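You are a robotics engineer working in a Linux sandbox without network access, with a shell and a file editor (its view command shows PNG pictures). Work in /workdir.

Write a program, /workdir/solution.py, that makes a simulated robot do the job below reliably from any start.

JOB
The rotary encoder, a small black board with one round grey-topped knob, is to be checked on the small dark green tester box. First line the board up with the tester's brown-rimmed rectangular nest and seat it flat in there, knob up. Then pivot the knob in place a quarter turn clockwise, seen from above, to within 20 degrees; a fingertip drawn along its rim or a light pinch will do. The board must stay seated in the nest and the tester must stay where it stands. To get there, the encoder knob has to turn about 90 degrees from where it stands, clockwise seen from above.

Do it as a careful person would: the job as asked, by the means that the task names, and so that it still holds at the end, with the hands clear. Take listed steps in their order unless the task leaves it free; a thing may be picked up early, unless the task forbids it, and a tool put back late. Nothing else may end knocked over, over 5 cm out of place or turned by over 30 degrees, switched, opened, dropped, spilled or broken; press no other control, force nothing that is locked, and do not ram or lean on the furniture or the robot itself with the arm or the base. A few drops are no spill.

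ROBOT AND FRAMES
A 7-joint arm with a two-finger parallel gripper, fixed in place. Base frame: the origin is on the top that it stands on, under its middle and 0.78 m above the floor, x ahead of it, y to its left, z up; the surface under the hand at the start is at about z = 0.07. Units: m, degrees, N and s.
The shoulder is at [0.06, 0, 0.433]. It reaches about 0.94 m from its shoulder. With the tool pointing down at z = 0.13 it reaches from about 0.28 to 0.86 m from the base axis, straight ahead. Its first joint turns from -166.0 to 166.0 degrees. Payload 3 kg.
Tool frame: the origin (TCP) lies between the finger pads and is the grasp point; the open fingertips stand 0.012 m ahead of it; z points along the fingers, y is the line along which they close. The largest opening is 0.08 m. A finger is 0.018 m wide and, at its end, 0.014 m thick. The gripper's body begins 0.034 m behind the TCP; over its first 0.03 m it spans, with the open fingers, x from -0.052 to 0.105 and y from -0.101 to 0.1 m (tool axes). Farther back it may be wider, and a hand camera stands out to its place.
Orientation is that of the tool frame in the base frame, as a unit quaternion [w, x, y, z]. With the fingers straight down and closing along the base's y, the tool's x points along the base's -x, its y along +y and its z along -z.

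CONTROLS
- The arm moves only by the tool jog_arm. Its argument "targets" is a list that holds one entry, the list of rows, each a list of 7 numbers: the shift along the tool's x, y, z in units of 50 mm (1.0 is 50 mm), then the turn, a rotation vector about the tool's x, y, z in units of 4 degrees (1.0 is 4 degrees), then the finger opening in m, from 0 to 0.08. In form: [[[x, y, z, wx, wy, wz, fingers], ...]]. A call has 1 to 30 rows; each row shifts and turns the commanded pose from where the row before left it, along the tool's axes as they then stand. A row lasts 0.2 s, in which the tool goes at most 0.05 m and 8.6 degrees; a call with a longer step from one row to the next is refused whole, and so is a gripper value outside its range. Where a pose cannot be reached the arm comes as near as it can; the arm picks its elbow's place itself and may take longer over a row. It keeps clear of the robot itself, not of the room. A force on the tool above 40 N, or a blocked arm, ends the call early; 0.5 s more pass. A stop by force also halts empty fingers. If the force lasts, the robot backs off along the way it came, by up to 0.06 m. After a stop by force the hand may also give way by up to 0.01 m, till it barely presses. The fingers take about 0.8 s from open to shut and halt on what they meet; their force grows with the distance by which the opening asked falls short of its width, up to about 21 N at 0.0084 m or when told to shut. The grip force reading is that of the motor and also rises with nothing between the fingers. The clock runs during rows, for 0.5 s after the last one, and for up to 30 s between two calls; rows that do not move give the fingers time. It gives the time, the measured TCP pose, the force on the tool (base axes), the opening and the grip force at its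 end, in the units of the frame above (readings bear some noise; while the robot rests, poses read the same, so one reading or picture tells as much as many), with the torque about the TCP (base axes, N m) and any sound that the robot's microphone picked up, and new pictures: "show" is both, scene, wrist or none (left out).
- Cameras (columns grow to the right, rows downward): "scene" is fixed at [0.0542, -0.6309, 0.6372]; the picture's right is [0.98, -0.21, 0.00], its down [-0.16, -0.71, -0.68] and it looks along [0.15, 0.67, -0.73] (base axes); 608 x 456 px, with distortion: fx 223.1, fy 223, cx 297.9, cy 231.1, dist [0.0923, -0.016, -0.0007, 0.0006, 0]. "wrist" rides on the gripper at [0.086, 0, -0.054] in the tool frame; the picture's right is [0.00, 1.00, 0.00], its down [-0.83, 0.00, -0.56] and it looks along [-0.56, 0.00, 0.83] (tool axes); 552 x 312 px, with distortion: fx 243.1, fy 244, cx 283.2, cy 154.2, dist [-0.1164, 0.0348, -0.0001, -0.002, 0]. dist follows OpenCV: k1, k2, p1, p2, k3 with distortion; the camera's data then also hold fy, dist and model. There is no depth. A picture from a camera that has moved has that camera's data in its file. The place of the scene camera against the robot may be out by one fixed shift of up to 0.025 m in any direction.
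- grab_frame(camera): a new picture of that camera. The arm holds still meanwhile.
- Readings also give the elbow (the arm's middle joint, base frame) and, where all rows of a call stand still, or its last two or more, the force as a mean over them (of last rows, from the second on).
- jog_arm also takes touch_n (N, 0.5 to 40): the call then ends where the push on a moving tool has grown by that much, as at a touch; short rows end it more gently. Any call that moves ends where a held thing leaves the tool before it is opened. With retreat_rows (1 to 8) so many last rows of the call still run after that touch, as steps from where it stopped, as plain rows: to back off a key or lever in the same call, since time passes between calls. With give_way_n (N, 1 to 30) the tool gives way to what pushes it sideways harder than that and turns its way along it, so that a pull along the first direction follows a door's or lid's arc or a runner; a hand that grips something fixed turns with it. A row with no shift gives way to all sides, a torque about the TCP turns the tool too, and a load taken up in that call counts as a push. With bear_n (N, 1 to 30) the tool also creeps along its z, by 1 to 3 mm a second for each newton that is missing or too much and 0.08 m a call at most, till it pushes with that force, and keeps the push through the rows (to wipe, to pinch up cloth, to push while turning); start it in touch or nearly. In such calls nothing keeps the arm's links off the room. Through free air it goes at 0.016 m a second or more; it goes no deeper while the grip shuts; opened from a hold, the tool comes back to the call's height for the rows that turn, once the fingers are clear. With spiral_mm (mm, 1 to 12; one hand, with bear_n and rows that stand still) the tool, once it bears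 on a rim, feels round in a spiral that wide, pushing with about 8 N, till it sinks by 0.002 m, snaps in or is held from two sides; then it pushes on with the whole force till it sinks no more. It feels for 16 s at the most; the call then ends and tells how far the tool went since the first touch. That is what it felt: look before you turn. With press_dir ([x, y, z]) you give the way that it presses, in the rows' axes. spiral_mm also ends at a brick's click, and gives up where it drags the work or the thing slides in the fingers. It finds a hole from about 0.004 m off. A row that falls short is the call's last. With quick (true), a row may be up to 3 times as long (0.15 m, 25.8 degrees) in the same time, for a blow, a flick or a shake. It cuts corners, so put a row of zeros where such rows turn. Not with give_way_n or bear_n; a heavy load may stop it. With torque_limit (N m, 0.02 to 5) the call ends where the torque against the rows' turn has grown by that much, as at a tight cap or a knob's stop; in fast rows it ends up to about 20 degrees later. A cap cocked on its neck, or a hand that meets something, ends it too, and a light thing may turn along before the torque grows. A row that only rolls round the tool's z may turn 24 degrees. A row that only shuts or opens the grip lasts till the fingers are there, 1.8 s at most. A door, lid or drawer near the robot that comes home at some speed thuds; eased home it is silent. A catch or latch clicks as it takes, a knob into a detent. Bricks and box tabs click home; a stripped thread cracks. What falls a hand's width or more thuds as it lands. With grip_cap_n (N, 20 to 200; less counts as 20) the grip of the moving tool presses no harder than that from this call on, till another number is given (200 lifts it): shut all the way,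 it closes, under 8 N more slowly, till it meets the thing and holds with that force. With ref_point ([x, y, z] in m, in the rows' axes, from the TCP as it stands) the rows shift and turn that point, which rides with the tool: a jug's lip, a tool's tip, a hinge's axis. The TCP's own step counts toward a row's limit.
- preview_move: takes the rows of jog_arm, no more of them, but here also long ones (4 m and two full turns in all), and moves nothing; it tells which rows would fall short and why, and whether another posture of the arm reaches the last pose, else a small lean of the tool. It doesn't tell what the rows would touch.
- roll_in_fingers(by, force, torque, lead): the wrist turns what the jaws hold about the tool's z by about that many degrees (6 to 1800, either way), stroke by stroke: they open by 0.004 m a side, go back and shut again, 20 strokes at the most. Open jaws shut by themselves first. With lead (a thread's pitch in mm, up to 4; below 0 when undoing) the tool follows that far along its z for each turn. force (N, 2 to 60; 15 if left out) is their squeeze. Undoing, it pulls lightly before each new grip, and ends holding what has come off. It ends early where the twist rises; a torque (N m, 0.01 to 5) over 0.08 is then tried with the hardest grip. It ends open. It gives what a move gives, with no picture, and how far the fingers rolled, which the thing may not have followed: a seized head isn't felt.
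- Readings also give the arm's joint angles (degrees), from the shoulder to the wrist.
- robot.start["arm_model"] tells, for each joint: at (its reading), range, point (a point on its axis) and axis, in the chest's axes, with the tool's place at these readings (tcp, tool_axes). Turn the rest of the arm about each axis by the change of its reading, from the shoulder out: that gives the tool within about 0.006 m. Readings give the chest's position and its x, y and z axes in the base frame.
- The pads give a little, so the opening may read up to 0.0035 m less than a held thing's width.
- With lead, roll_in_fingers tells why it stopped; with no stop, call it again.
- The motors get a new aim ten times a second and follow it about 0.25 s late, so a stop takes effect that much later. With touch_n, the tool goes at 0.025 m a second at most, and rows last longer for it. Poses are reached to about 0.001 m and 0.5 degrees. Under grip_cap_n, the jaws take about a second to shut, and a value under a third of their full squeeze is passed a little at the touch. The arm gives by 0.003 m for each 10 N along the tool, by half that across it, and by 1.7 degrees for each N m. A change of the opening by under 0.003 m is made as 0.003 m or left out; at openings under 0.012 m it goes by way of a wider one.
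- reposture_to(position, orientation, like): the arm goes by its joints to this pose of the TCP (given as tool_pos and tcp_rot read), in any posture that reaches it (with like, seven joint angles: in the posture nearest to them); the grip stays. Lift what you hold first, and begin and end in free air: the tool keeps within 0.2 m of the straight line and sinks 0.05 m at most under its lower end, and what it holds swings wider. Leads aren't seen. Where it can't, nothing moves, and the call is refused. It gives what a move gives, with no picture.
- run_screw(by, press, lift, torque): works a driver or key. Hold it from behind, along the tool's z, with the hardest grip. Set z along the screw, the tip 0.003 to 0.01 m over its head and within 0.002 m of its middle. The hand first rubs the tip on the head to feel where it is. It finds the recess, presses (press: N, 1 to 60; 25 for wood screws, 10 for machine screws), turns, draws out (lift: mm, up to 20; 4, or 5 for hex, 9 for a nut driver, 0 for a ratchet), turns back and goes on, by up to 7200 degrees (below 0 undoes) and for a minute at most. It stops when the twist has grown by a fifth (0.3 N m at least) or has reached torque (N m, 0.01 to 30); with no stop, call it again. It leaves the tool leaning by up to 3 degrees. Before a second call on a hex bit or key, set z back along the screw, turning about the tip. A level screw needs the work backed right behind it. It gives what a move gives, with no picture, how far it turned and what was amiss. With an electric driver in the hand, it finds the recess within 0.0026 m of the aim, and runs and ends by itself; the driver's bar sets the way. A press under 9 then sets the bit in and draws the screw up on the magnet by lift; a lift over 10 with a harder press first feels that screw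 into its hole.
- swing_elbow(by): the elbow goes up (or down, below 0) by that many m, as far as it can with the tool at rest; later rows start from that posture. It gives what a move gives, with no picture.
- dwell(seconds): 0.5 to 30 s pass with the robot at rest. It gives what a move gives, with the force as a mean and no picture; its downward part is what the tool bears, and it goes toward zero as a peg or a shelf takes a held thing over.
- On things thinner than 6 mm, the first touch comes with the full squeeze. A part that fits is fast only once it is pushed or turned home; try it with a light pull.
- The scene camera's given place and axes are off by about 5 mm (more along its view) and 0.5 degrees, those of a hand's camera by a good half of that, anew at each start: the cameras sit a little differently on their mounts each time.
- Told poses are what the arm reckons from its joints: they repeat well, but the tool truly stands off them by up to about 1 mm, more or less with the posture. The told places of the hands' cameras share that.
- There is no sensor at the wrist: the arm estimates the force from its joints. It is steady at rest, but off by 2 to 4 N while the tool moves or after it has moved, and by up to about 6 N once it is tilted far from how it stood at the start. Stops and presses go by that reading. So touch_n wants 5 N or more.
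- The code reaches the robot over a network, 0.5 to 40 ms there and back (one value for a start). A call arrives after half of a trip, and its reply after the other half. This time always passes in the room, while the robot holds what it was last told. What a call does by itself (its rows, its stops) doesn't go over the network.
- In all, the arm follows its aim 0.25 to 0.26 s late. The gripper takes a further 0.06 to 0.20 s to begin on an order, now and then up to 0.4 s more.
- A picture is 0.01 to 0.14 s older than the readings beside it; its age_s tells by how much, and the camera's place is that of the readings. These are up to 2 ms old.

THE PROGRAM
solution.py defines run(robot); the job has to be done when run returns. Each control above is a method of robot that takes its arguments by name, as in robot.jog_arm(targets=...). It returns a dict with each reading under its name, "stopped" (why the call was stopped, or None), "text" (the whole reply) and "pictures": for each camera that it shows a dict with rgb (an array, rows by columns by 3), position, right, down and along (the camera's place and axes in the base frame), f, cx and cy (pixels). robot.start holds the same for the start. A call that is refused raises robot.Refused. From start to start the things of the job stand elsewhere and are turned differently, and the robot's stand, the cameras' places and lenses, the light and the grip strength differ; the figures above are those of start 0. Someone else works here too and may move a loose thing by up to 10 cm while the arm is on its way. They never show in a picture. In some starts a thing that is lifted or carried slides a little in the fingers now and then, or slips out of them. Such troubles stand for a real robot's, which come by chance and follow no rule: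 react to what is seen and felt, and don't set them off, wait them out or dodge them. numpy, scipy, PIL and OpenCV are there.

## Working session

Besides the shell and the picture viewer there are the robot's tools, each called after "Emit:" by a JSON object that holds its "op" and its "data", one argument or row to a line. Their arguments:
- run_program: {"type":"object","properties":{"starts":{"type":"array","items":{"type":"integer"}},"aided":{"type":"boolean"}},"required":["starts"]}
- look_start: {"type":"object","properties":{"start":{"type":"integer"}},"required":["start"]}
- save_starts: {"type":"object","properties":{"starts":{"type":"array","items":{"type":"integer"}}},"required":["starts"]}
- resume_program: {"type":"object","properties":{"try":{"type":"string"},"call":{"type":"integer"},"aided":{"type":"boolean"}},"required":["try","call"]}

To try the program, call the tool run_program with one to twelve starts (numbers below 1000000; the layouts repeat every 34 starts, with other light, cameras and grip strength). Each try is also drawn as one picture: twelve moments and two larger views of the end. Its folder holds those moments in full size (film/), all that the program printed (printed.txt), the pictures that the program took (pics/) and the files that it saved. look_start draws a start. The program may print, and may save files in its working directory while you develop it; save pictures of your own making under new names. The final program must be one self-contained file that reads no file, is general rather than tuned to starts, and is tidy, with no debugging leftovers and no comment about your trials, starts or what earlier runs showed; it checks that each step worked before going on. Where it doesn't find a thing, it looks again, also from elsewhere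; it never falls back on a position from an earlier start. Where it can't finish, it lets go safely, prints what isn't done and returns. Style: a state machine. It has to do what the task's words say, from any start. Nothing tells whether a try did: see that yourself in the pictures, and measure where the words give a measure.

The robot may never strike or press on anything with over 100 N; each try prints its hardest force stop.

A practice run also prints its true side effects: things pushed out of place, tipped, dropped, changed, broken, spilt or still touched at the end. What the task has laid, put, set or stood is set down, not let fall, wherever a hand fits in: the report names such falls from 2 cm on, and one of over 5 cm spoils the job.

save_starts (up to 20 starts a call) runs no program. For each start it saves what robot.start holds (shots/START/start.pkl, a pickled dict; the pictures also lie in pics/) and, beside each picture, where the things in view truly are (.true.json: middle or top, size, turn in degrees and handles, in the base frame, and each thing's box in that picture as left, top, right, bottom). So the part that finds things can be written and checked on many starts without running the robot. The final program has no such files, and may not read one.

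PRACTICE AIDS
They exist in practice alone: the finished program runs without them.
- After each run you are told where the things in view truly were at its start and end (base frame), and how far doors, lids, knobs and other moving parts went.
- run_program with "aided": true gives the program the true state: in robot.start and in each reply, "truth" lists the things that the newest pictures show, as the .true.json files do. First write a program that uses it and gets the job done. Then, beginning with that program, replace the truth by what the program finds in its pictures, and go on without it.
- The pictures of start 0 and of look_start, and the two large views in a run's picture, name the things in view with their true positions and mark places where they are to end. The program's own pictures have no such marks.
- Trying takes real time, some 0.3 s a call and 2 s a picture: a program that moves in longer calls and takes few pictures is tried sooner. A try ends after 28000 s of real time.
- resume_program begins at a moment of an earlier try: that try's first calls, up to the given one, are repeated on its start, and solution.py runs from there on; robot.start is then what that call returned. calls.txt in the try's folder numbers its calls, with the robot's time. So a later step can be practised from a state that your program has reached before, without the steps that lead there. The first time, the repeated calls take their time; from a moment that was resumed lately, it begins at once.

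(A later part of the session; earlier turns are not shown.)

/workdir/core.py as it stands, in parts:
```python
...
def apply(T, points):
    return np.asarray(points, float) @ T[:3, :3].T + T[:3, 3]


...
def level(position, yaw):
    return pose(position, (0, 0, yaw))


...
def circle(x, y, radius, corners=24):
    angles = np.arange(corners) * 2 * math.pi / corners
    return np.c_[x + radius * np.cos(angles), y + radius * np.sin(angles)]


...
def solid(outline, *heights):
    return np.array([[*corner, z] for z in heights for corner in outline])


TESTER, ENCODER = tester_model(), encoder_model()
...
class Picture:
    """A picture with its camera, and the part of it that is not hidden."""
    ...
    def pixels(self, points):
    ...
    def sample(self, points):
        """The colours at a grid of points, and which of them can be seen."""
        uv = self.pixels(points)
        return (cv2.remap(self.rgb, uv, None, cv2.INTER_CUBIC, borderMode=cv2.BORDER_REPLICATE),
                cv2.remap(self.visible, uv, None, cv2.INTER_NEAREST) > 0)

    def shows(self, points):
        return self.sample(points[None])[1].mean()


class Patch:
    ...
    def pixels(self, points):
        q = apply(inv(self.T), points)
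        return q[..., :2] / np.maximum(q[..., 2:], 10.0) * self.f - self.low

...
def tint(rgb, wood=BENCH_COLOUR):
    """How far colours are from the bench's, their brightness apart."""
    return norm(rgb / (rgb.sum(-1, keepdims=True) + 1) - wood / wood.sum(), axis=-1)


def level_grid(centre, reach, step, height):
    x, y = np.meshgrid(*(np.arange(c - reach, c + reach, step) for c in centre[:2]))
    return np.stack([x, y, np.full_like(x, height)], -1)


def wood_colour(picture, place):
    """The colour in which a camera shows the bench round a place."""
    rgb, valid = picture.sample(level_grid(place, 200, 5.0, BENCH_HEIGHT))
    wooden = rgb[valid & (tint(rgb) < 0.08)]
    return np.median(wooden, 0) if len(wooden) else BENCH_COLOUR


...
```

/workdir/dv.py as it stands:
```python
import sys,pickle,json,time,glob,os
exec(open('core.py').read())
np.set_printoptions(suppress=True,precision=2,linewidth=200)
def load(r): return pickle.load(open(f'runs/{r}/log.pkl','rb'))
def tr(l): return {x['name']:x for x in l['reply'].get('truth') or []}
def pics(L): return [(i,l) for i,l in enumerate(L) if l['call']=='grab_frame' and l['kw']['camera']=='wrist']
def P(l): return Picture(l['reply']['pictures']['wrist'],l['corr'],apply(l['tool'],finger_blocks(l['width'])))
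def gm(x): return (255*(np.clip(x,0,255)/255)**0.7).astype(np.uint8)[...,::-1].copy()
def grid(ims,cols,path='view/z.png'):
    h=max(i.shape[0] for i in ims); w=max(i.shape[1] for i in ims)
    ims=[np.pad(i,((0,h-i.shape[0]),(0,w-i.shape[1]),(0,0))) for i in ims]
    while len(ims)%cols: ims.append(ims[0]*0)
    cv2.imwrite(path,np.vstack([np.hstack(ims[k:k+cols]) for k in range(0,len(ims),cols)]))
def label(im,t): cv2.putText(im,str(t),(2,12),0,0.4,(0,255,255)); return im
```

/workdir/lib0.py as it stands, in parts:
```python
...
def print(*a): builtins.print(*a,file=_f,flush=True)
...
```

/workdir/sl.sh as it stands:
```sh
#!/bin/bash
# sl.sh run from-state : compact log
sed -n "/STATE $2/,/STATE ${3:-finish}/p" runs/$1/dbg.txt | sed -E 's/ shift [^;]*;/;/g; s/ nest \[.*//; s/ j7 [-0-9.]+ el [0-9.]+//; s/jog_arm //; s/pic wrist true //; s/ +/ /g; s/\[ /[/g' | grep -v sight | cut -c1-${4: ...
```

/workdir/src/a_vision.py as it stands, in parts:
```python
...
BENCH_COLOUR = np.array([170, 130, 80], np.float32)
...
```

```bash
cd /workdir && cat > d26.py <<'E'
from dv import *
L=load('015_start10'); st=L[0]['reply']; sp=Picture(st['pictures']['wrist']); wood=wood_colour(sp,np.array(st['tool_pos'])*1000); print('wood',wood)
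ims=[label(gm(sp.rgb),'start')]
for i in (3,9,14):
    l=L[i]; p=P(l); T=level([357,-659,90],-45)
    points=apply(T,TESTER.points)
    middle, radius = (points.min(0) + points.max(0)) / 2, norm(np.ptp(TESTER.points[:, :2], axis=0)) / 2
    rings = np.array([solid(circle(*middle[:2], radius + gap, 48), 70) for gap in (15, 30, 45)])
    rgb,valid=p.sample(rings)
    print(i,p.shows(points),(tint(rgb[valid],wood)<0.055).mean(),np.median(rgb[valid],0),np.percentile(tint(rgb[valid],wood),[10,50,90]))
    im=gm(p.rgb)
    for u in p.pixels(rings).reshape(-1,2): cv2.circle(im,(int(u[0]),int(u[1])),0,(0,0,255))
    ims.append(im)
grid(ims,2)
E
python d26.py
```

```text
wood [30.93 26.71 12.74]
3 1.0 0.027777777777777776 [173.98 140.45  97.98] [0.07 0.07 0.08]
9 1.0 0.020833333333333332 [166.06 133.83  92.93] [0.07 0.07 0.08]
14 1.0 0.020833333333333332 [158.9  127.1   87.68] [0.07 0.07 0.09]
```

View /workdir/view/z.png

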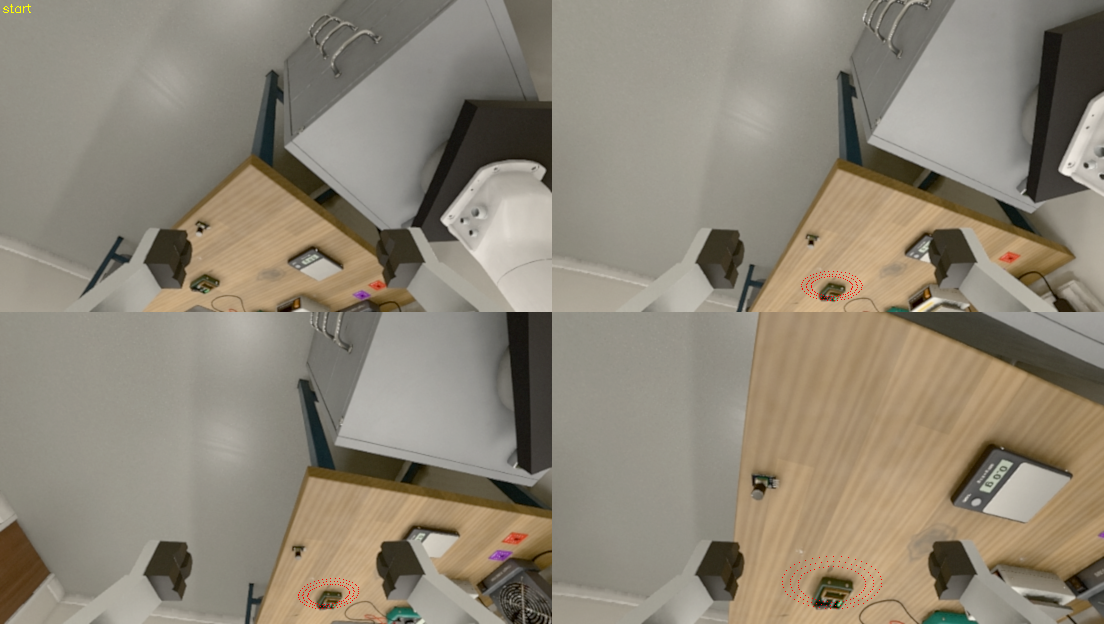

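```bash
cd /workdir && ls shots | tr '\n' ' '; ls shots/0; cat > d27.py <<'E'
from dv import *
def wc(p):
    rgb=p.rgb[::3,::3].reshape(-1,3); w=rgb[(tint(rgb)<0.08)&(rgb.mean(-1)>70)]
    return np.median(w,0),len(w)/len(rgb)
for s in sorted(map(int,os.listdir('shots'))):
    st=pickle.load(open(f'shots/{s}/start.pkl','rb')); home=np.array(st['tool_pos'])*1000
    tj=glob.glob(f'shots/{s}/**/*scene.true.json',recursive=True)
    t=json.load(open(tj[0])); t=t if isinstance(t,list) else t.get('things',t)
    n=[x for x in t if x['name']=='encoder nest']; e=[x for x in t if x['name']=='rotary encoder']
    n=np.array(n[0]['top'])*1000 if n else np.full(3,np.nan); e=np.array(e[0]['centre'])*1000 if e else np.full(3,np.nan)
    p=Picture(st['pictures']['wrist']); a=wood_colour(p,home); b,share=wc(p)
    print(s,home.round(),'d',norm((n-home)[:2]).round(),'r',norm(n[:2]).round(),'e-n',norm((e-n)[:2]).round(),a.round(),b.round(),round(share,2),tint(a,b).round(3),tint(b).round(3))
E
python d27.py
```

```text
0 1 10 11 12 13 14 15 16 17 18 19 2 20 21 22 23 24 25 26 27 28 29 3 30 31 32 33 4 5 6 7 8 9 pics
start.pkl
0 [ 397. -278.  404.] d 190.0 r 579.0 e-n 182.0 [180. 147. 109.] [185. 152. 113.] 0.48 0.002 0.055
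1 [ 436. -173.  394.] d 367.0 r 632.0 e-n 120.0 [139. 113.  77.] [155. 126.  88.] 0.31 0.005 0.039
2 [   9. -442.  375.] d 371.0 r 691.0 e-n 102.0 [137. 109.  71.] [140. 111.  71.] 0.28 0.004 0.017
3 [ 204. -355.  375.] d 571.0 r 635.0 e-n 299.0 [133. 105.  68.] [148. 118.  78.] 0.14 0.006 0.024
4 [ 294. -323.  350.] d 298.0 r 727.0 e-n 141.0 [162. 131.  89.] [164. 132.  91.] 0.53 0.002 0.034
5 [ 237. -366.  384.] d 176.0 r 612.0 e-n 188.0 [152. 121.  81.] [154. 123.  82.] 0.5 0.002 0.026
6 [ 254. -415.  419.] d 208.0 r 694.0 e-n 136.0 [167. 135.  93.] [163. 131.  89.] 0.48 0.006 0.031
7 [ -26. -521.  377.] d 363.0 r 619.0 e-n 174.0 [138. 108.  70.] [146. 114.  74.] 0.25 0.002 0.016
8 [ 372. -175.  362.] d 425.0 r 691.0 e-n 142.0 [133. 108.  76.] [147. 120.  87.] 0.32 0.007 0.048
9 [-169. -470.  424.] d 528.0 r 644.0 e-n 150.0 [156. 125.  87.] [182. 147. 103.] 0.15 0.004 0.039
10 [-251. -439.  390.] d 646.0 r 749.0 e-n 248.0 [31. 27. 13.] [146. 117.  82.] 0.11 0.069 0.037
11 [ 330. -362.  360.] d 331.0 r 765.0 e-n 224.0 [162. 120.  77.] [165. 122.  78.] 0.53 0.002 0.01
12 [ 390. -295.  437.] d 220.0 r 596.0 e-n 299.0 [175. 140.  94.] [179. 143.  96.] 0.44 0.002 0.027
13 [ 321. -355.  381.] d 240.0 r 690.0 e-n 70.0 [145. 112.  74.] [147. 114.  76.] 0.5 0.002 0.02
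14 [ 394. -270.  350.] d 289.0 r 679.0 e-n 147.0 [155. 125.  84.] [157. 127.  86.] 0.5 0.002 0.032
15 [  79. -375.  413.] d 280.0 r 603.0 e-n 169.0 [146. 120.  85.] [149. 122.  86.] 0.36 0.003 0.043
16 [ 353. -399.  361.] d 156.0 r 676.0 e-n 93.0 [152. 117.  79.] [152. 116.  77.] 0.56 0.005 0.016
17 [-140. -366.  399.] d 509.0 r 592.0 e-n 187.0 [159. 129.  93.] [175. 143. 103.] 0.16 0.002 0.047
18 [  74. -511.  433.] d 242.0 r 591.0 e-n 271.0 [143. 119.  84.] [142. 118.  82.] 0.32 0.005 0.044
19 [  96. -478.  420.] d 276.0 r 693.0 e-n 198.0 [147. 120.  85.] [145. 119.  84.] 0.35 0.002 0.044
20 [ -55. -539.  450.] d 382.0 r 637.0 e-n 156.0 [162. 130.  88.] [175. 139.  94.] 0.22 0.003 0.028
21 [ 146. -472.  437.] d 189.0 r 611.0 e-n 212.0 [160. 128.  89.] [162. 129.  88.] 0.4 0.005 0.03
22 [ 102. -381.  398.] d 277.0 r 597.0 e-n 143.0 [153. 123.  88.] [154. 123.  88.] 0.36 0.004 0.04
23 [  -3. -557.  382.] d 353.0 r 765.0 e-n 110.0 [148. 114.  76.] [151. 117.  78.] 0.28 0.002 0.019
24 [ 444. -195.  374.] d 335.0 r 603.0 e-n 120.0 [161. 132.  97.] [176. 145. 107.] 0.35 0.002 0.054
25 [  61. -528.  447.] d 276.0 r 634.0 e-n 105.0 [189. 156. 116.] [190. 156. 114.] 0.32 0.005 0.051
26 [ -44. -430.  402.] d 384.0 r 566.0 e-n 162.0 [155. 125.  89.] [166. 134.  95.] 0.24 0.003 0.041
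27 [ 374. -339.  410.] d 142.0 r 606.0 e-n 242.0 [148. 119.  83.] [150. 121.  84.] 0.5 0.002 0.036
28 [  64. -433.  351.] d 302.0 r 636.0 e-n 113.0 [163. 128.  88.] [163. 128.  87.] 0.39 0.002 0.026
29 [ 101. -524.  385.] d 228.0 r 609.0 e-n 172.0 [162. 128.  86.] [161. 127.  85.] 0.39 0.003 0.024
30 [ 392. -296.  400.] d 247.0 r 648.0 e-n 283.0 [148. 118.  79.] [152. 121.  82.] 0.44 0.002 0.029
31 [  18. -494.  389.] d 414.0 r 733.0 e-n 220.0 [163. 130.  84.] [165. 131.  85.] 0.31 0.002 0.02
32 [ 446. -192.  373.] d 414.0 r 690.0 e-n 96.0 [155. 124.  81.] [172. 138.  93.] 0.36 0.007 0.029
33 [ 362. -324.  427.] d 130.0 r 565.0 e-n 274.0 [140. 113.  81.] [143. 115.  82.] 0.48 0.003 0.041
```

```bash
cd /workdir && ./sl.sh 015_start7 pick_up give_up 200 | head -120
```

```text
STATE pick_up
 plan False (array([295.54, -594.59, 83.74]), 'lean', 3, 'open', 45.0, 'held', array([-23.99, -0.3 , -6.23, -128.9 , -0.73, -124.85]))
 #43 t 68.0 p [296.3 -593.3 134. ] F [-0.1, -0.7, -0.1] w 0.0444 0.1 
 #44 t 69.5 p [296.4 -594.3 101.3] F [0.7, -1.9, 2.6] w 0.0444 0.0 
 #45 t 71.8 p [296.1 -592.8 83.4] F [0.5, -1.1, 2.8] w 0.0444 0.0 
 #46 t 72.5 p [295.7 -593.4 83.6] F [-0.9, -0.3, 3.7] w 0.0444 0.0 
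 #47 t 73.2 p [296.9 -593.9 83.3] F [-0.2, 1.0, 2.9] w 0.0444 0.1 
 #48 t 74.8 p [296.8 -593.1 83.3] F [-0.8, -0.7, 2.3] w 0.0136 38.4 
STATE put_down
 landing (array([210.2 , -490.36, 84.31]), 'lean', 6, 'tilt', 98)
 #49 t 76.3 p [297. -593.2 118.3] F [0.3, -1.5, -0.2] w 0.0136 38.0 
 #50 t 78.8 p [211.3 -490. 118.8] F [1.8, -1.3, 0.9] w 0.0136 38.1 
 #51 t 83.3 p [210.7 -489.1 101.1] F [0.4, -1.2, 1.1] w 0.0136 38.3 
 #52 t 85.7 p [210.8 -489.1 85.3] F [0.9, -0.4, 3.1] w 0.0136 37.8 
 #53 t 86.6 p [210.8 -489.1 85.3] F [0.9, 0.0, 3.9] w 0.0318 0.2 
STATE find_again
 #54 t 88.1 p [211.2 -488.7 159.5] F [-1.0, -1.4, 0.1] w 0.0318 0.1 
 #55 t 89.2 p [211.3 -488.8 159.5] F [-0.9, -1.4, 0.2] w 0.0801 0.0 
 #56 t 90.1 p [211.3 -488.6 188.7] F [0.4, -0.6, 1.0] w 0.0801 0.1 
 #57 t 91.4 p [167.7 -498.3 188.5] F [0.1, -0.8, 1.4] w 0.0801 0.1 
 #58 enc [0.196, -0.497, 0.079] 26.0 95 knob [0.209, -0.487, 0.078] 5.8
 fit E like 0.58 at [304.55 -406.57 69.74] yaw 112.2 tilt 0.0;
 fit E like 0.52 at [303.84 -406.1 69.74] yaw -78.0 tilt 0.0;
 fit E like 0.40 at [303.17 -401.96 69.73] yaw -1.7 tilt 0.0;
 fit E like 0.41 at [301.81 -403.67 69.74] yaw -45.6 tilt 0.0;
 fit E like 0.25 at [207.85 -488.07 69.73] yaw 28.4 tilt 0.0;
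 fit E like 0.28 at [206.81 -487.1 69.73] yaw -150.4 tilt 0.0;
 fit E like 0.35 at [257.49 -331.33 69.74] yaw 128.6 tilt 0.0;
 fit E like 0.36 at [258.07 -334.45 69.74] yaw 83.2 tilt 0.0;
 fit E like 0.40 at [256.7 -328.39 69.74] yaw 146.2 tilt 0.0;
STATE look_round
 #59 t 95.9 p [186.9 -487.1 144.3] F [-0.3, -1.6, 2.7] w 0.0801 0.0 
 #60 enc [0.196, -0.497, 0.079] 26.0 95 knob [0.209, -0.487, 0.078] 5.8
 #61 t 98.4 p [192.9 -492.2 143.9] F [0.4, -1.6, 0.7] w 0.0801 0.1 
 #62 enc [0.196, -0.497, 0.079] 26.0 95 knob [0.209, -0.487, 0.078] 5.8
 #63 t 100.8 p [192.3 -498.4 144.1] F [1.7, -1.3, 3.6] w 0.0801 0.1 
 #64 enc [0.196, -0.497, 0.079] 26.0 95 knob [0.209, -0.487, 0.078] 5.8 nest None None
 #65 t 103.3 p [185.6 -502.2 144.2] F [0.0, -1.2, 2.3] w 0.0801 0.0 
 #66 enc [0.196, -0.497, 0.079] 26.0 95 knob [0.209, -0.487, 0.078] 5.8
 fallen 300 of 362 knob [207.76 -488.52 76.88] tilt 97
STATE pick_up
 plan True (array([212.08, -486.33, 85.4 ]), 'lean', 24, 'open', 45.0, 'held', array([-22.91, 0.42, -15.63, 104.86, 1.66, 142.39]))
 #67 t 111.0 p [213.3 -484.5 135.3] F [-0.6, 0.1, 2.1] w 0.0451 0.1 
 #68 t 112.5 p [213.2 -485.5 103.1] F [0.8, -0.9, 3.2] w 0.0451 0.0 
 #69 t 114.8 p [213.1 -485.7 85.6] F [0.0, 0.5, 3.2] w 0.0451 0.2 
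 #70 t 116.4 p [213.1 -485.8 85.7] F [0.0, 0.0, 3.1] w 0.0136 37.9 
STATE put_down
 landing (array([210.2 , -490.36, 100.53]), 'lean', 32, 'tilt', 41)
 #71 t 117.9 p [213.1 -485.4 119.8] F [0.7, -1.1, 1.0] w 0.0136 38.2 
 #72 t 118.8 p [210.5 -489.5 119.4] F [-0.6, 0.1, 3.2] w 0.0136 38.1 
 #73 t 121.5 p [211.5 -488.7 118.8] F [1.3, -1.2, -0.8] w 0.0136 38.3 
 #74 t 123.8 p [210.7 -489.1 101.2] F [1.2, -0.1, 3.0] w 0.0136 37.9 
 #75 t 124.7 p [210.7 -489.1 101.1] F [1.0, 0.0, 1.2] w 0.0315 0.1 
STATE find_again
 #76 t 126.0 p [210.9 -489.5 159.6] F [-0.9, -0.3, 0.1] w 0.0315 0.3 
 #77 t 127.1 p [210.9 -489.5 159.5] F [-0.8, -0.2, 0.1] w 0.0801 0.0 
 #78 t 128.0 p [210.5 -489.5 188. ] F [1.2, -1.5, 0.2] w 0.0801 0.0 
 #79 t 129.9 p [179.4 -492.3 188.3] F [1.0, -0.9, 1.6] w 0.0801 0.0 
 #80 enc [0.212, -0.492, 0.079] 20.0 95 knob [0.226, -0.484, 0.078] 5.2
 fit E like 0.59 at [302.7 -404.11 69.74] yaw 110.8 tilt 0.0;
 fit E like 0.50 at [302.25 -404.65 69.74] yaw -77.9 tilt 0.0;
 fit E like 0.59 at [303.44 -402.26 69.74] yaw 55.5 tilt 0.0;
 fit E like 0.60 at [303.76 -403.68 69.74] yaw 141.2 tilt 0.0;
 fit E like 0.24 at [224.2 -483.83 69.73] yaw 23.0 tilt 0.0;
STATE look_round
 #81 t 134.0 p [201.7 -482.2 144.9] F [0.3, -2.9, -0.8] w 0.0801 0.0 
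 #82 enc [0.212, -0.492, 0.079] 20.0 95 knob [0.226, -0.484, 0.078] 5.2
 #83 t 136.5 p [209.1 -485.8 144.5] F [-1.7, -0.2, 1.8] w 0.0801 0.2 
 #84 enc [0.212, -0.492, 0.079] 20.0 95 knob [0.226, -0.484, 0.078] 5.2
 #85 t 138.8 p [207.6 -493.5 143.6] F [0.8, -1.9, 2.1] w 0.0801 0.1 
 #86 enc [0.212, -0.492, 0.079] 20.0 95 knob [0.226, -0.484, 0.078] 5.2
 #87 t 141.3 p [200.7 -496.8 145.1] F [1.1, -0.6, -0.2] w 0.0801 0.0 
 #88 enc [0.212, -0.492, 0.079] 20.0 95 knob [0.226, -0.484, 0.078] 5.2
 fallen 279 of 342 knob [225. -484.5 76.79] tilt 95
STATE pick_up
 plan True (array([229.17, -482.98, 85.5 ]), 'lean', 21, 'open', 45.0, 'held', array([-23.12, 0.11, -14.95, 108.32, 0.51, 142.67]))
 #89 t 148.7 p [230.2 -481.2 135.3] F [-1.1, 0.1, 2.9] w 0.0451 0.1 
 #90 t 150.2 p [230.2 -482.3 103.3] F [-0.8, -1.0, 3.1] w 0.0451 0.1 
 #91 t 152.5 p [229.9 -481.6 86. ] F [-0.3, -0.3, 1.9] w 0.0451 0.1 
 #92 t 153.6 p [230. -481.6 85.9] F [-0.2, -0.3, 1.9] w 0.0136 37.8 
STATE put_down
 landing (array([210.2 , -490.36, 100.29]), 'lean', 32, 'tilt', 43)
 #93 t 155.1 p [229.9 -481.2 119.6] F [-0.1, -1.8, 0.2] w 0.0136 37.7 
 #94 t 156.2 p [210.8 -489.3 119.8] F [2.3, -0.4, 2.5] w 0.0136 37.9 
 #95 t 158.7 p [211. -489. 118.9] F [-0.8, -0.9, 0.5] w 0.0136 37.7 
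 #96 t 161.3 p [211.2 -489.5 101.1] F [1.2, -2.0, 1.7] w 0.0136 38.0 stopped in row 9: the force on the tool changed by as much as was asked; the commanded pose now lies on the row's line, as far alon
 #97 t 162.4 p [211.2 -489.5 101.1] F [1.3, -2.1, 1.6] w 0.0315 0.1 
STATE find_again
 #98 t 163.7 p [211.7 -489. 159.5] F [0.6, -2.0, -0.9] w 0.0315 0.0 
 #99 t 165.0 p [211.7 -489. 159.3] F [0.6, -2.1, -0.9] w 0.0801 0.0 
 #100 t 165.9 p [211.1 -489. 188.3] F [-0.1, -1.4, -1.2] w 0.0801 0.0 
 #101 t 167.8 p [180. -493.8 188.4] F [1.8, -1.5, 0.0] w 0.0801 0.0 
 #102 enc [0.212, -0.493, 0.079] 19.0 95 knob [0.226, -0.485, 0.078] 4.1
 fit E like 0.62 at [305.11 -404.05 69.74] yaw 110.1 tilt 0.0;
 fit E like 0.49 at [303.58 -402.29 69.74] yaw -75.9 tilt 0.0;
 fit E like 0.59 at [304.72 -401.64 69.74] yaw 144.5 tilt 0.0;
 fit E like 0.59 at [305.07 -401.87 69.74] yaw 53.0 tilt 0.0;
 fit E like 0.24 at [225.7 -485.08 69.73] yaw 23.3 tilt 0.0;
 fit E like 0.29 at [225.99 -484.34 69.73] yaw -161.8 tilt 0.0;
STATE look_round
 #103 t 172.1 p [204.8 -483.3 143.8] F [-1.2, -1.7, 1.9] w 0.0801 0.0 
 #104 enc [0.212, -0.493, 0.079] 19.0 95 knob [0.226, -0.485, 0.078] 4.1
 #105 t 174.6 p [211.1 -486.1 144.2] F [-1.7, -2.8, 2.0] w 0.0801 0.1 
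 #106 enc [0.212, -0.493, 0.079] 19.0 95 knob [0.226, -0.485, 0.078] 4.1
 #107 t 176.9 p [210.2 -493.9 144.4] F [-0.1, -0.7, 0.8] w 0.0801 0.1 
 #108 enc [0.212, -0.493, 0.079] 19.0 95 knob [0.226, -0.485, 0.078] 4.1
 #109 t 179.4 p [204.6 -498.4 144.4] F [0.9, -0.5, 1.2] w 0.0801 0.0 
 #110 enc [0.212, -0.493, 0.079] 19.0 95 knob [0.226, -0.485, 0.078] 4.1
 fallen 277 of 343 knob [225.07 -484.98 76.79] tilt 96
STATE pick_up
 plan True (array([229.24, -483.46, 85.53]), 'lean', 21, 'open', 45.0, 'held', array([-23.22, 0.01, -14.56, 109.58, 0.85, 141.85]))
 #111 t 186.9 p [230.6 -482.1 136.1] F [-0.4, -1.7, 2.1] w 0.0451 0.2 
 #112 t 188.4 p [229.7 -481.9 103.1] F [1.3, 0.6, 3.7] w 0.0451 0.0 
 #113 t 190.7 p [229.5 -483. 85.7] F [2.1, -1.5, 3.2] w 0.0451 0.0 
 #114 t 191.4 p [229.8 -481.9 85.6] F [1.5, -1.1, 2.8] w 0.0451 0.1 
 #115 t 192.5 p [229.7 -481.9 85.7] F [0.7, -0.6, 3.4] w 0.0136 37.9 
STATE put_down
 landing (array([210.2 , -490.36, 99.73]), 'lean', 31, 'tilt', 44)
 #116 t 194.0 p [229.5 -481.5 118.7] F [0.9, -0.2, -1.1] w 0.0136 38.1 
 #117 t 195.1 p [210.8 -489.4 119.2] F [2.1, -2.7, 1.6] w 0.0136 38.1 
```

```bash
cd /workdir && for s in 4 8; do grep -E "plan|landing|fallen" runs/015_start$s/dbg.txt | sed -E 's/ +/ /g' | head -24; grep "pic scene" runs/015_start$s/dbg.txt | head -1; done
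```

```text
 fallen 366 of 510 knob [ 415.78 -665.98 78.01] tilt 98
 plan False (array([ 416.81, -667.4 , 84.81]), 'lean', 3, 'open', 32.0, 'held', array([-23.86, 1.53, -4.96, 5.19, 94.72, -0.81]))
 landing (array([ 450.62, -458.99, 85.44]), 'lean', 3, 'tilt', 98)
 fallen 257 of 324 knob [ 448.43 -461.36 78.13] tilt 96
 plan True (array([ 452.02, -458.11, 86.6 ]), 'lean', 24, 'open', 45.0, 'held', array([-22.82, 0.22, -15.94, 2.22, 71.91, 2.09]))
 landing (array([ 450.62, -458.99, 86.33]), 'lean', 26, 'tilt', 98)
 fallen 244 of 313 knob [ 446.12 -462.88 78.5 ] tilt 95
 plan True (array([ 450.29, -459.07, 86.74]), 'lean', 30, 'open', 45.0, 'held', array([-21.67, -0.54, -18.81, 0.39, 64.58, 3.16]))
 landing (array([ 450.62, -458.99, 86.49]), 'lean', 30, 'tilt', 95)
 fallen 237 of 312 knob [ 446.91 -463.5 78.24] tilt 95
 plan True (array([ 450.52, -460.25, 86.64]), 'lean', 24, 'open', 45.0, 'held', array([-22.68, 0.23, -16.34, -0.19, 70.93, -1.26]))
 landing (array([ 450.62, -458.99, 86.25]), 'lean', 27, 'tilt', 98)
 fallen 250 of 320 knob [ 447.04 -462.6 78.82] tilt 94
 plan True (array([ 451.21, -458.78, 86.81]), 'lean', 30, 'open', 45.0, 'held', array([-21.53, -0.62, -19.09, -0.27, 63.83, 2.5 ]))
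 landing (array([ 450.62, -458.99, 101.76]), 'lean', 20, 'tilt', 44)
 fallen 261 of 328 knob [ 460.37 -446.3 77.85] tilt 95
 plan True (array([ 463.52, -442.61, 86.49]), 'lean', 24, 'open', 45.0, 'held', array([-22.71, 0.59, -16.24, 1.92, 71.15, 0.11]))
 landing (array([ 450.62, -458.99, 86.07]), 'lean', 24, 'tilt', 95)
 fallen 249 of 320 knob [ 446.58 -463.82 78.19] tilt 94
 plan True (array([ 450.48, -460.31, 86.59]), 'lean', 27, 'open', 45.0, 'held', array([-22.13, 0.07, -17.79, 0.62, 67.22, 0.59]))
 landing (array([ 450.62, -458.99, 86.31]), 'lean', 28, 'tilt', 95)
 fallen 245 of 318 knob [ 446.8 -461.89 78.44] tilt 94
 plan True (array([ 450.98, -458.09, 86.69]), 'lean', 30, 'open', 45.0, 'held', array([-21.54, -0.13, -19.09, 0.52, 63.82, 1.44]))
 landing (array([ 450.62, -458.99, 101.42]), 'lean', 20, 'tilt', 44)
  #1 pic scene true enc [0.288, -0.625, 0.077] -9.0 0 knob [0.287, -0.628, 0.093] 0.0 nest [0.425, -0.59, 0.09] -45.0
 fallen 196 of 252 knob [ 379.6 -515.57 77.4 ] tilt 96
 fallen 315 of 367 knob [ 379.82 -514.24 77.05] tilt 96
 plan False (array([ 381.91, -513.86, 84.85]), 'lean', 6, 'open', 45.0, 'held', array([-24. , 0.01, -6.97, 127.33, 0.01, 127.17]))
 landing (array([ 343.94, -468.6 , 84.51]), 'lean', 8, 'tilt', 98)
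 fallen 382 of 459 knob [ 341.03 -468.66 77.08] tilt 95
 plan True (array([ 344.71, -466.18, 85.76]), 'lean', 21, 'open', 45.0, 'held', array([-23.12, 0.19, -14.95, 108.47, -0.14, 142.85]))
 landing (array([ 343.94, -468.6 , 85.45]), 'lean', 24, 'tilt', 98)
 fallen 384 of 464 knob [ 340.01 -472.42 77.51] tilt 94
 plan True (array([ 344.38, -469.51, 85.9 ]), 'lean', 27, 'open', 45.0, 'held', array([-22.08, 0.36, -17.9 , 98.85, -0.82, 149.53]))
 landing (array([ 343.94, -468.6 , 100.57]), 'lean', 25, 'tilt', 42)
 fallen 369 of 433 knob [ 356.51 -459.26 77.07] tilt 96
 plan True (array([ 360.25, -456.86, 85.8 ]), 'lean', 21, 'open', 45.0, 'held', array([ -23.16, 0.26, -14.79, -109.18, 1.51, -142.8 ]))
 landing (array([ 343.94, -468.6 , 86.14]), 'lean', 23, 'tilt', 98)
 fallen 378 of 460 knob [ 340.25 -469.91 77.23] tilt 96
 plan True (array([ 343.92, -467.42, 85.86]), 'lean', 21, 'open', 45.0, 'held', array([-23.23, -0.08, -14.54, 109.13, 2.3 , 141.11]))
 landing (array([ 343.94, -468.6 , 85.61]), 'lean', 23, 'tilt', 98)
 fallen 384 of 468 knob [ 338.79 -471.28 77.14] tilt 96
 plan True (array([ 342.49, -468.83, 85.81]), 'lean', 21, 'open', 45.0, 'held', array([-23.16, 0.48, -14.78, 108.3 , -0.14, 141.57]))
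 landing (array([ 343.94, -468.6 , 86.25]), 'lean', 23, 'tilt', 98)
 fallen 375 of 459 knob [ 336.78 -471.43 77.33] tilt 95
 plan True (array([ 340.83, -468.76, 85.69]), 'lean', 24, 'open', 45.0, 'held', array([-22.67, 0.35, -16.38, 104.11, -1.23, 146.42]))
 landing (array([ 343.94, -468.6 , 85.67]), 'lean', 27, 'tilt', 98)
 fallen 374 of 457 knob [ 339.36 -471.49 77.84] tilt 93
 plan True (array([ 344.03, -468.31, 86.13]), 'lean', 30, 'open', 45.0, 'held', array([-21.41, -0.61, -19.33, 94.12, 2.88, 153.16]))
  #1 pic scene true enc [0.244, -0.699, 0.077] 165.0 0 knob [0.245, -0.696, 0.093] 0.0 nest [0.345, -0.599, 0.09] -45.0
```

```bash
cd /workdir && cat > d28.py <<'E'
from dv import *
ims=[]
for s in range(34):
    st=pickle.load(open(f'shots/{s}/start.pkl','rb'))
    t=json.load(open(glob.glob(f'shots/{s}/**/*scene.true.json',recursive=True)[0])); t=t if isinstance(t,list) else t.get('things',t)
    n=np.array([x for x in t if x['name']=='encoder nest'][0]['top'])*1000
    picture=Picture(st['pictures']['scene'])
    places = level_grid(n, 400, 5.0, 70)
    rgb, valid = picture.sample(places)
    wooden, light = valid & (tint(rgb) < 0.08), rgb.mean(-1)
    bare = cv2.medianBlur((wooden & (light > 0.5 * np.median(light[wooden]))).astype(np.uint8), 9)
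    room = 5 * cv2.distanceTransform(np.pad(bare, 1), cv2.DIST_L2, 5)[1:-1, 1:-1]
    r=norm(places[..., :2], axis=-1); u=places[...,:2]/r[...,None]; v=np.stack([u[...,1],-u[...,0]],-1)
    def look(xy): return cv2.remap(room,((xy-places[0,0,:2])/5).astype(np.float32),None,cv2.INTER_NEAREST)
    fp=[(a,b) for a in (-61,107) for b in np.linspace(-101,101,9)]
    m=np.min([look(places[...,:2]+a*v+b*u) for a,b in fp],0)
    strain = np.maximum(np.abs(r - 560) - 90, 0)
    merit=np.minimum(m,30)+0.5*np.minimum(room,80)-0.05*norm((places-n)[...,:2],axis=-1)-0.5*strain
    k=np.unravel_index(merit.argmax(),merit.shape); p=places[k]
    print(s,p.round(),'foot',m[k].round(),'room',room[k].round(),'maxroom',room.max().round(),'d',norm((p-n)[:2]).round(),'r',r[k].round())
    im=gm(rgb*(0.45+0.55*bare[...,None])); im=cv2.resize(im,(240,240))
    for a,b in fp+[(0,0)]:
        q=((p[:2]+a*v[k]+b*u[k]-places[0,0,:2])/5*1.5).astype(int); cv2.circle(im,(int(q[0]),int(q[1])),1,(0,0,255))
    ims.append(label(im[::-1].copy(),s))
grid(ims,7)
E
python d28.py
```

```text
0 [ 324. -377.   70.] foot 35.0 room 80.0 maxroom 165.0 d 89.0 r 497.0
1 [ 330. -424.   70.] foot 32.0 room 81.0 maxroom 140.0 d 106.0 r 537.0
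2 [ 285. -519.   70.] foot 30.0 room 80.0 maxroom 146.0 d 100.0 r 592.0
3 [530.  30.  70.] foot 36.0 room 80.0 maxroom 160.0 d 105.0 r 531.0
4 [ 390. -505.   70.] foot 46.0 room 80.0 maxroom 152.0 d 92.0 r 638.0
5 [ 301. -415.   70.] foot 53.0 room 80.0 maxroom 158.0 d 104.0 r 513.0
6 [ 310. -515.   70.] foot 35.0 room 80.0 maxroom 141.0 d 95.0 r 601.0
7 [ 301. -435.   70.] foot 39.0 room 82.0 maxroom 162.0 d 92.0 r 529.0
8 [ 325. -524.   70.] foot 53.0 room 80.0 maxroom 165.0 d 78.0 r 617.0
9 [ 219. -468.   70.] foot 32.0 room 106.0 maxroom 151.0 d 152.0 r 517.0
10 [ 242. -564.   70.] foot 25.0 room 103.0 maxroom 137.0 d 149.0 r 614.0
11 [ 273. -588.   70.] foot 46.0 room 92.0 maxroom 144.0 d 116.0 r 648.0
12 [ 280. -393.   70.] foot 30.0 room 109.0 maxroom 145.0 d 117.0 r 483.0
13 [ 332. -493.   70.] foot 32.0 room 81.0 maxroom 140.0 d 102.0 r 594.0
14 [ 346. -484.   70.] foot 42.0 room 80.0 maxroom 143.0 d 85.0 r 595.0
15 [ 265. -428.   70.] foot 30.0 room 80.0 maxroom 158.0 d 100.0 r 503.0
16 [ 355. -484.   70.] foot 33.0 room 82.0 maxroom 155.0 d 76.0 r 600.0
17 [ 203. -421.   70.] foot 28.0 room 119.0 maxroom 155.0 d 163.0 r 467.0
18 [ 251. -419.   70.] foot 33.0 room 82.0 maxroom 152.0 d 103.0 r 488.0
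19 [ 277. -508.   70.] foot 31.0 room 108.0 maxroom 142.0 d 115.0 r 579.0
20 [ 307. -472.   70.] foot 55.0 room 80.0 maxroom 151.0 d 78.0 r 563.0
21 [ 280. -429.   70.] foot 32.0 room 82.0 maxroom 161.0 d 99.0 r 512.0
22 [ 277. -385.   70.] foot 25.0 room 94.0 maxroom 154.0 d 124.0 r 474.0
23 [ 277. -584.   70.] foot 32.0 room 91.0 maxroom 133.0 d 119.0 r 646.0
24 [ 305. -423.   70.] foot 43.0 room 80.0 maxroom 161.0 d 87.0 r 521.0
25 [ 302. -442.   70.] foot 32.0 room 80.0 maxroom 140.0 d 101.0 r 535.0
26 [ 295. -373.   70.] foot 38.0 room 82.0 maxroom 165.0 d 92.0 r 476.0
27 [ 314. -386.   70.] foot 35.0 room 82.0 maxroom 158.0 d 110.0 r 498.0
28 [ 324. -457.   70.] foot 46.0 room 80.0 maxroom 164.0 d 79.0 r 560.0
29 [ 304. -418.   70.] foot 46.0 room 80.0 maxroom 162.0 d 98.0 r 517.0
30 [ 357. -466.   70.] foot 32.0 room 80.0 maxroom 161.0 d 75.0 r 587.0
31 [ 378. -527.   70.] foot 53.0 room 80.0 maxroom 163.0 d 85.0 r 649.0
32 [ 299. -500.   70.] foot 32.0 room 80.0 maxroom 148.0 d 107.0 r 583.0
33 [ 324. -352.   70.] foot 30.0 room 84.0 maxroom 154.0 d 101.0 r 478.0
```

View /workdir/view/z.png

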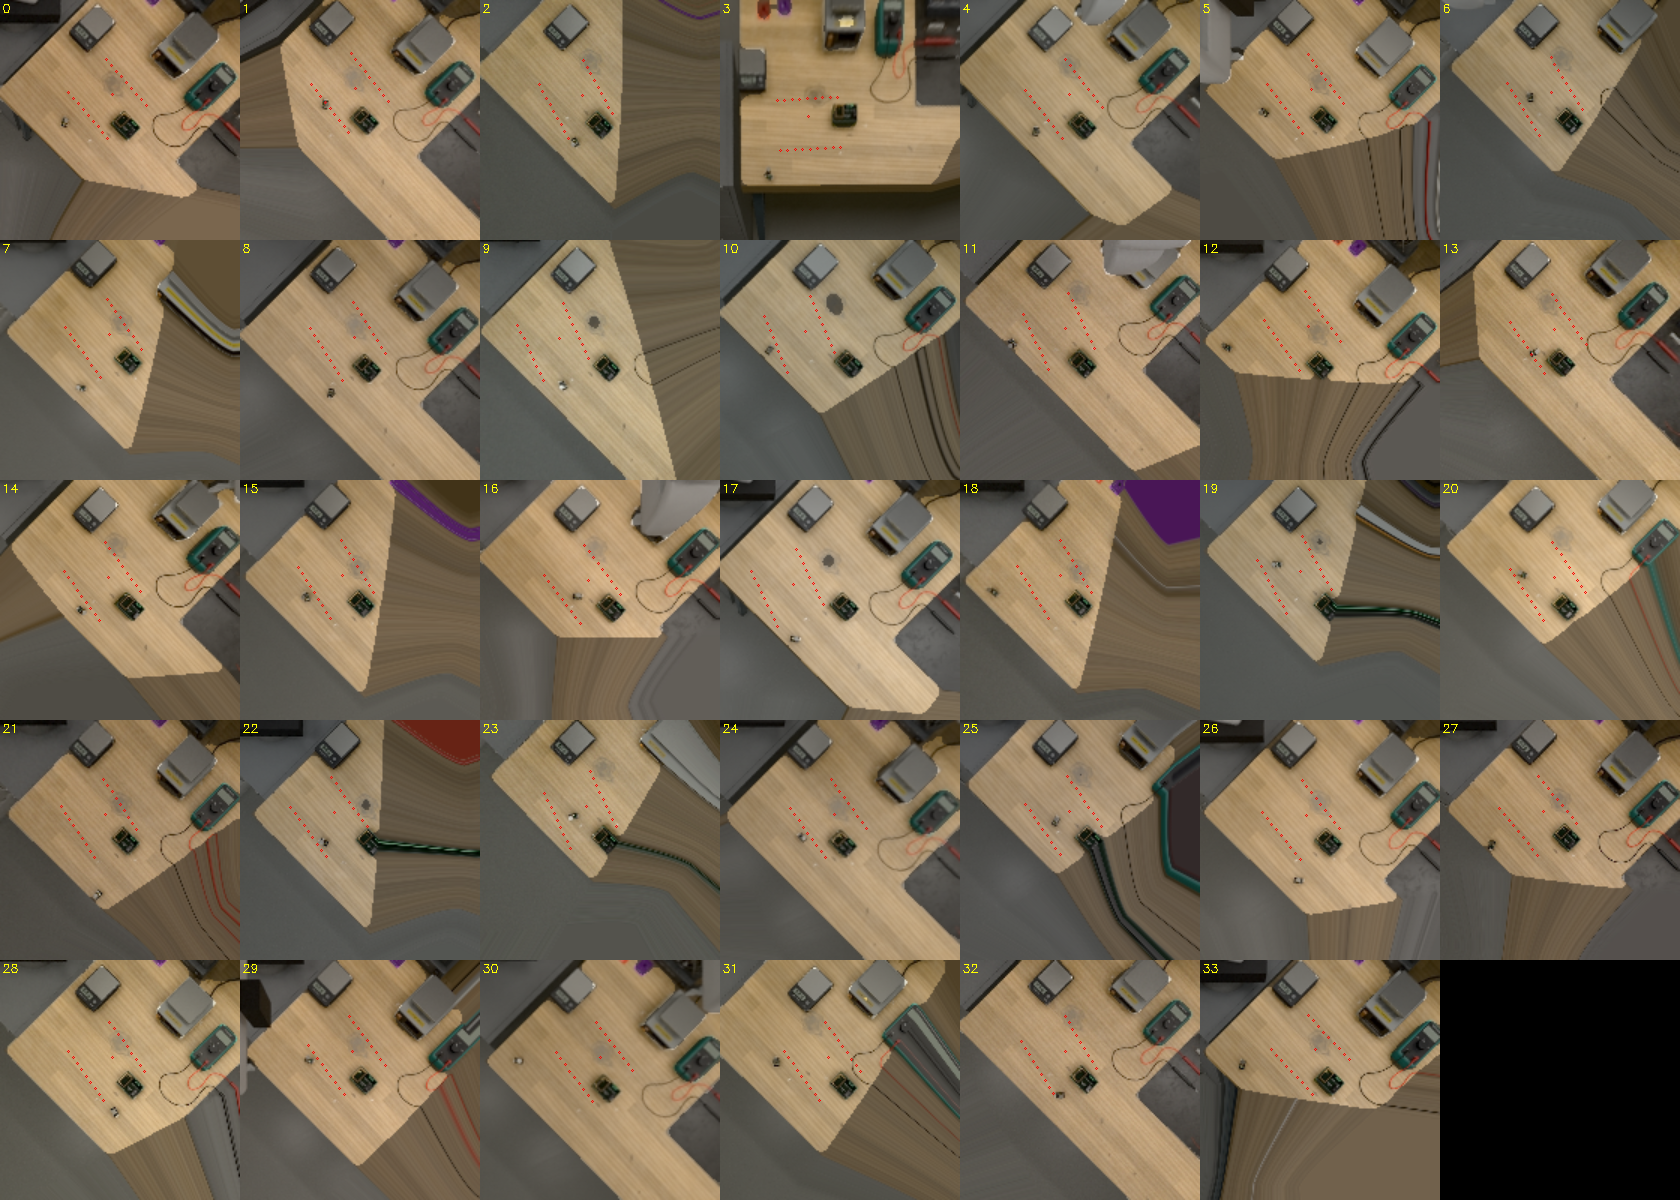

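```bash
cd /workdir && cp -r src old/src_v4 && cat > d29.py <<'E'
from dv import *
def wc(p):
    rgb=p.rgb[::3,::3].reshape(-1,3); w=rgb[tint(rgb)<0.08]
    return w.mean(0) if len(w) else BENCH_COLOUR,len(w)/len(rgb)
out=[]
for r in sorted(glob.glob('runs/01[0-5]_*')):
    if not os.path.exists(r+'/log.pkl'): continue
    L=load(r[5:]); ws=[(i,*wc(Picture(l['reply']['pictures']['wrist']))) for i,l in pics(L)[:12]]
    ref=max(ws,key=lambda w:w[2])[1]
    out+=[(float(tint(w,ref)),r,i,round(s,2)) for i,w,s in ws]
out.sort(reverse=True); print(len(out)); [print(o) for o in out[:10]]
E
python d29.py; sed -n 355,408p src/a_vision.py
```

```text
454
(0.027912331745028496, 'runs/015_start10', 5, 0.03)
(0.02556130476295948, 'runs/010_start35', 27, 0.85)
(0.025339914485812187, 'runs/013_start5', 3, 0.45)
(0.024825114756822586, 'runs/015_start6', 5, 0.69)
(0.024266688153147697, 'runs/015_start6', 3, 0.47)
(0.023395966738462448, 'runs/010_start35', 25, 0.84)
(0.023220373317599297, 'runs/015_start7', 25, 0.55)
(0.02321244217455387, 'runs/015_start7', 28, 0.56)
(0.021198395639657974, 'runs/011_start3', 28, 0.56)
(0.021170178428292274, 'runs/011_start2', 25, 0.61)

    def slid(self, T, pixels):
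        """The pose moved on the level so that its image shifts by so many pixels."""
        q = apply(inv(self.T), T[:3, 3])
        ray = self.T[:3, :3] @ np.r_[q[:2] / q[2] + np.array(pixels) / self.f, 1]
        moved = T.copy()
        moved[:3, 3] = self.T[:3, 3] + ray * (T[2, 3] - self.T[2, 3]) / ray[2]
        return moved


# ------------------------------------------------------- fitting the models

def correlation(a, b):
    if len(a) < 20:
        return 0.0
    a, b = (np.sqrt(np.maximum(colours, 0) + 5) for colours in (a, b))
    a, b = a - a.mean(0), b - b.mean(0)
    return float((a * b).sum() / (norm(a) * norm(b) + 1e-6))


class Comparison:
    """Posed models against a patch, each paint in the colour that suits the picture best."""

    COLOUR_HOLD, OUTLIER, PIXEL_ERROR = 1.0, 15.0, 60.0

    def __init__(self, patch, bodies, sigma):
        self.patch, self.sigma = patch, sigma
        self.label, self.near = patch.draw(bodies)
        usual = np.vstack([model.colours for model, _ in bodies])
        self.vague = np.concatenate([[False]] + [model.vague for model, _ in bodies])
        self.owner = np.repeat(np.arange(-1, len(bodies)), [1] + [len(m.colours) for m, _ in bodies])
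        cover = self.coverage()
        clear = patch.valid & ~grow(cover[..., 0] < 0.99, round(1 + 1.3 * sigma))
        self.ground = fill_in(patch.rgb, clear, 1 + sigma)
        self.cover = cover = blur(cover, sigma)
        unsure = cover[..., self.vague].sum(-1)
        painted = 1 - cover[..., 0] - unsure > 0.3
        self.used = used = patch.valid & grow(painted, round(1 + 2 * sigma)) & (unsure < 0.1)
        self.basis = basis = cover[used][:, 1:]
        target = patch.rgb[used] - cover[used][:, :1] * self.ground[used]
        self.usual = usual * np.clip((target.sum(0) + 1) / ((basis @ usual).sum(0) + 1), 0.4, 2.5)
        self.weight = np.ones(len(basis), np.float32)
        for _ in range(3):
            colours = self.mix(target - basis @ self.usual) + self.usual
            self.residual = target - basis @ colours
            self.weight = 1 / (1 + (self.residual ** 2).mean(1) / self.OUTLIER ** 2)
        self.colours = np.vstack([np.zeros((1, 3), np.float32), colours])

    def coverage(self):
        """The share of each pixel that each paint covers."""
        h, w, sub, count = self.patch.h, self.patch.w, Patch.SUB, len(self.vague)
        cell = (np.arange(h * sub) // sub * w)[:, None] + np.arange(w * sub) // sub
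        cover = np.bincount((cell * count + self.label).ravel(), minlength=h * w * count)
        return cover.reshape(h, w, count).astype(np.float32) / sub ** 2
```

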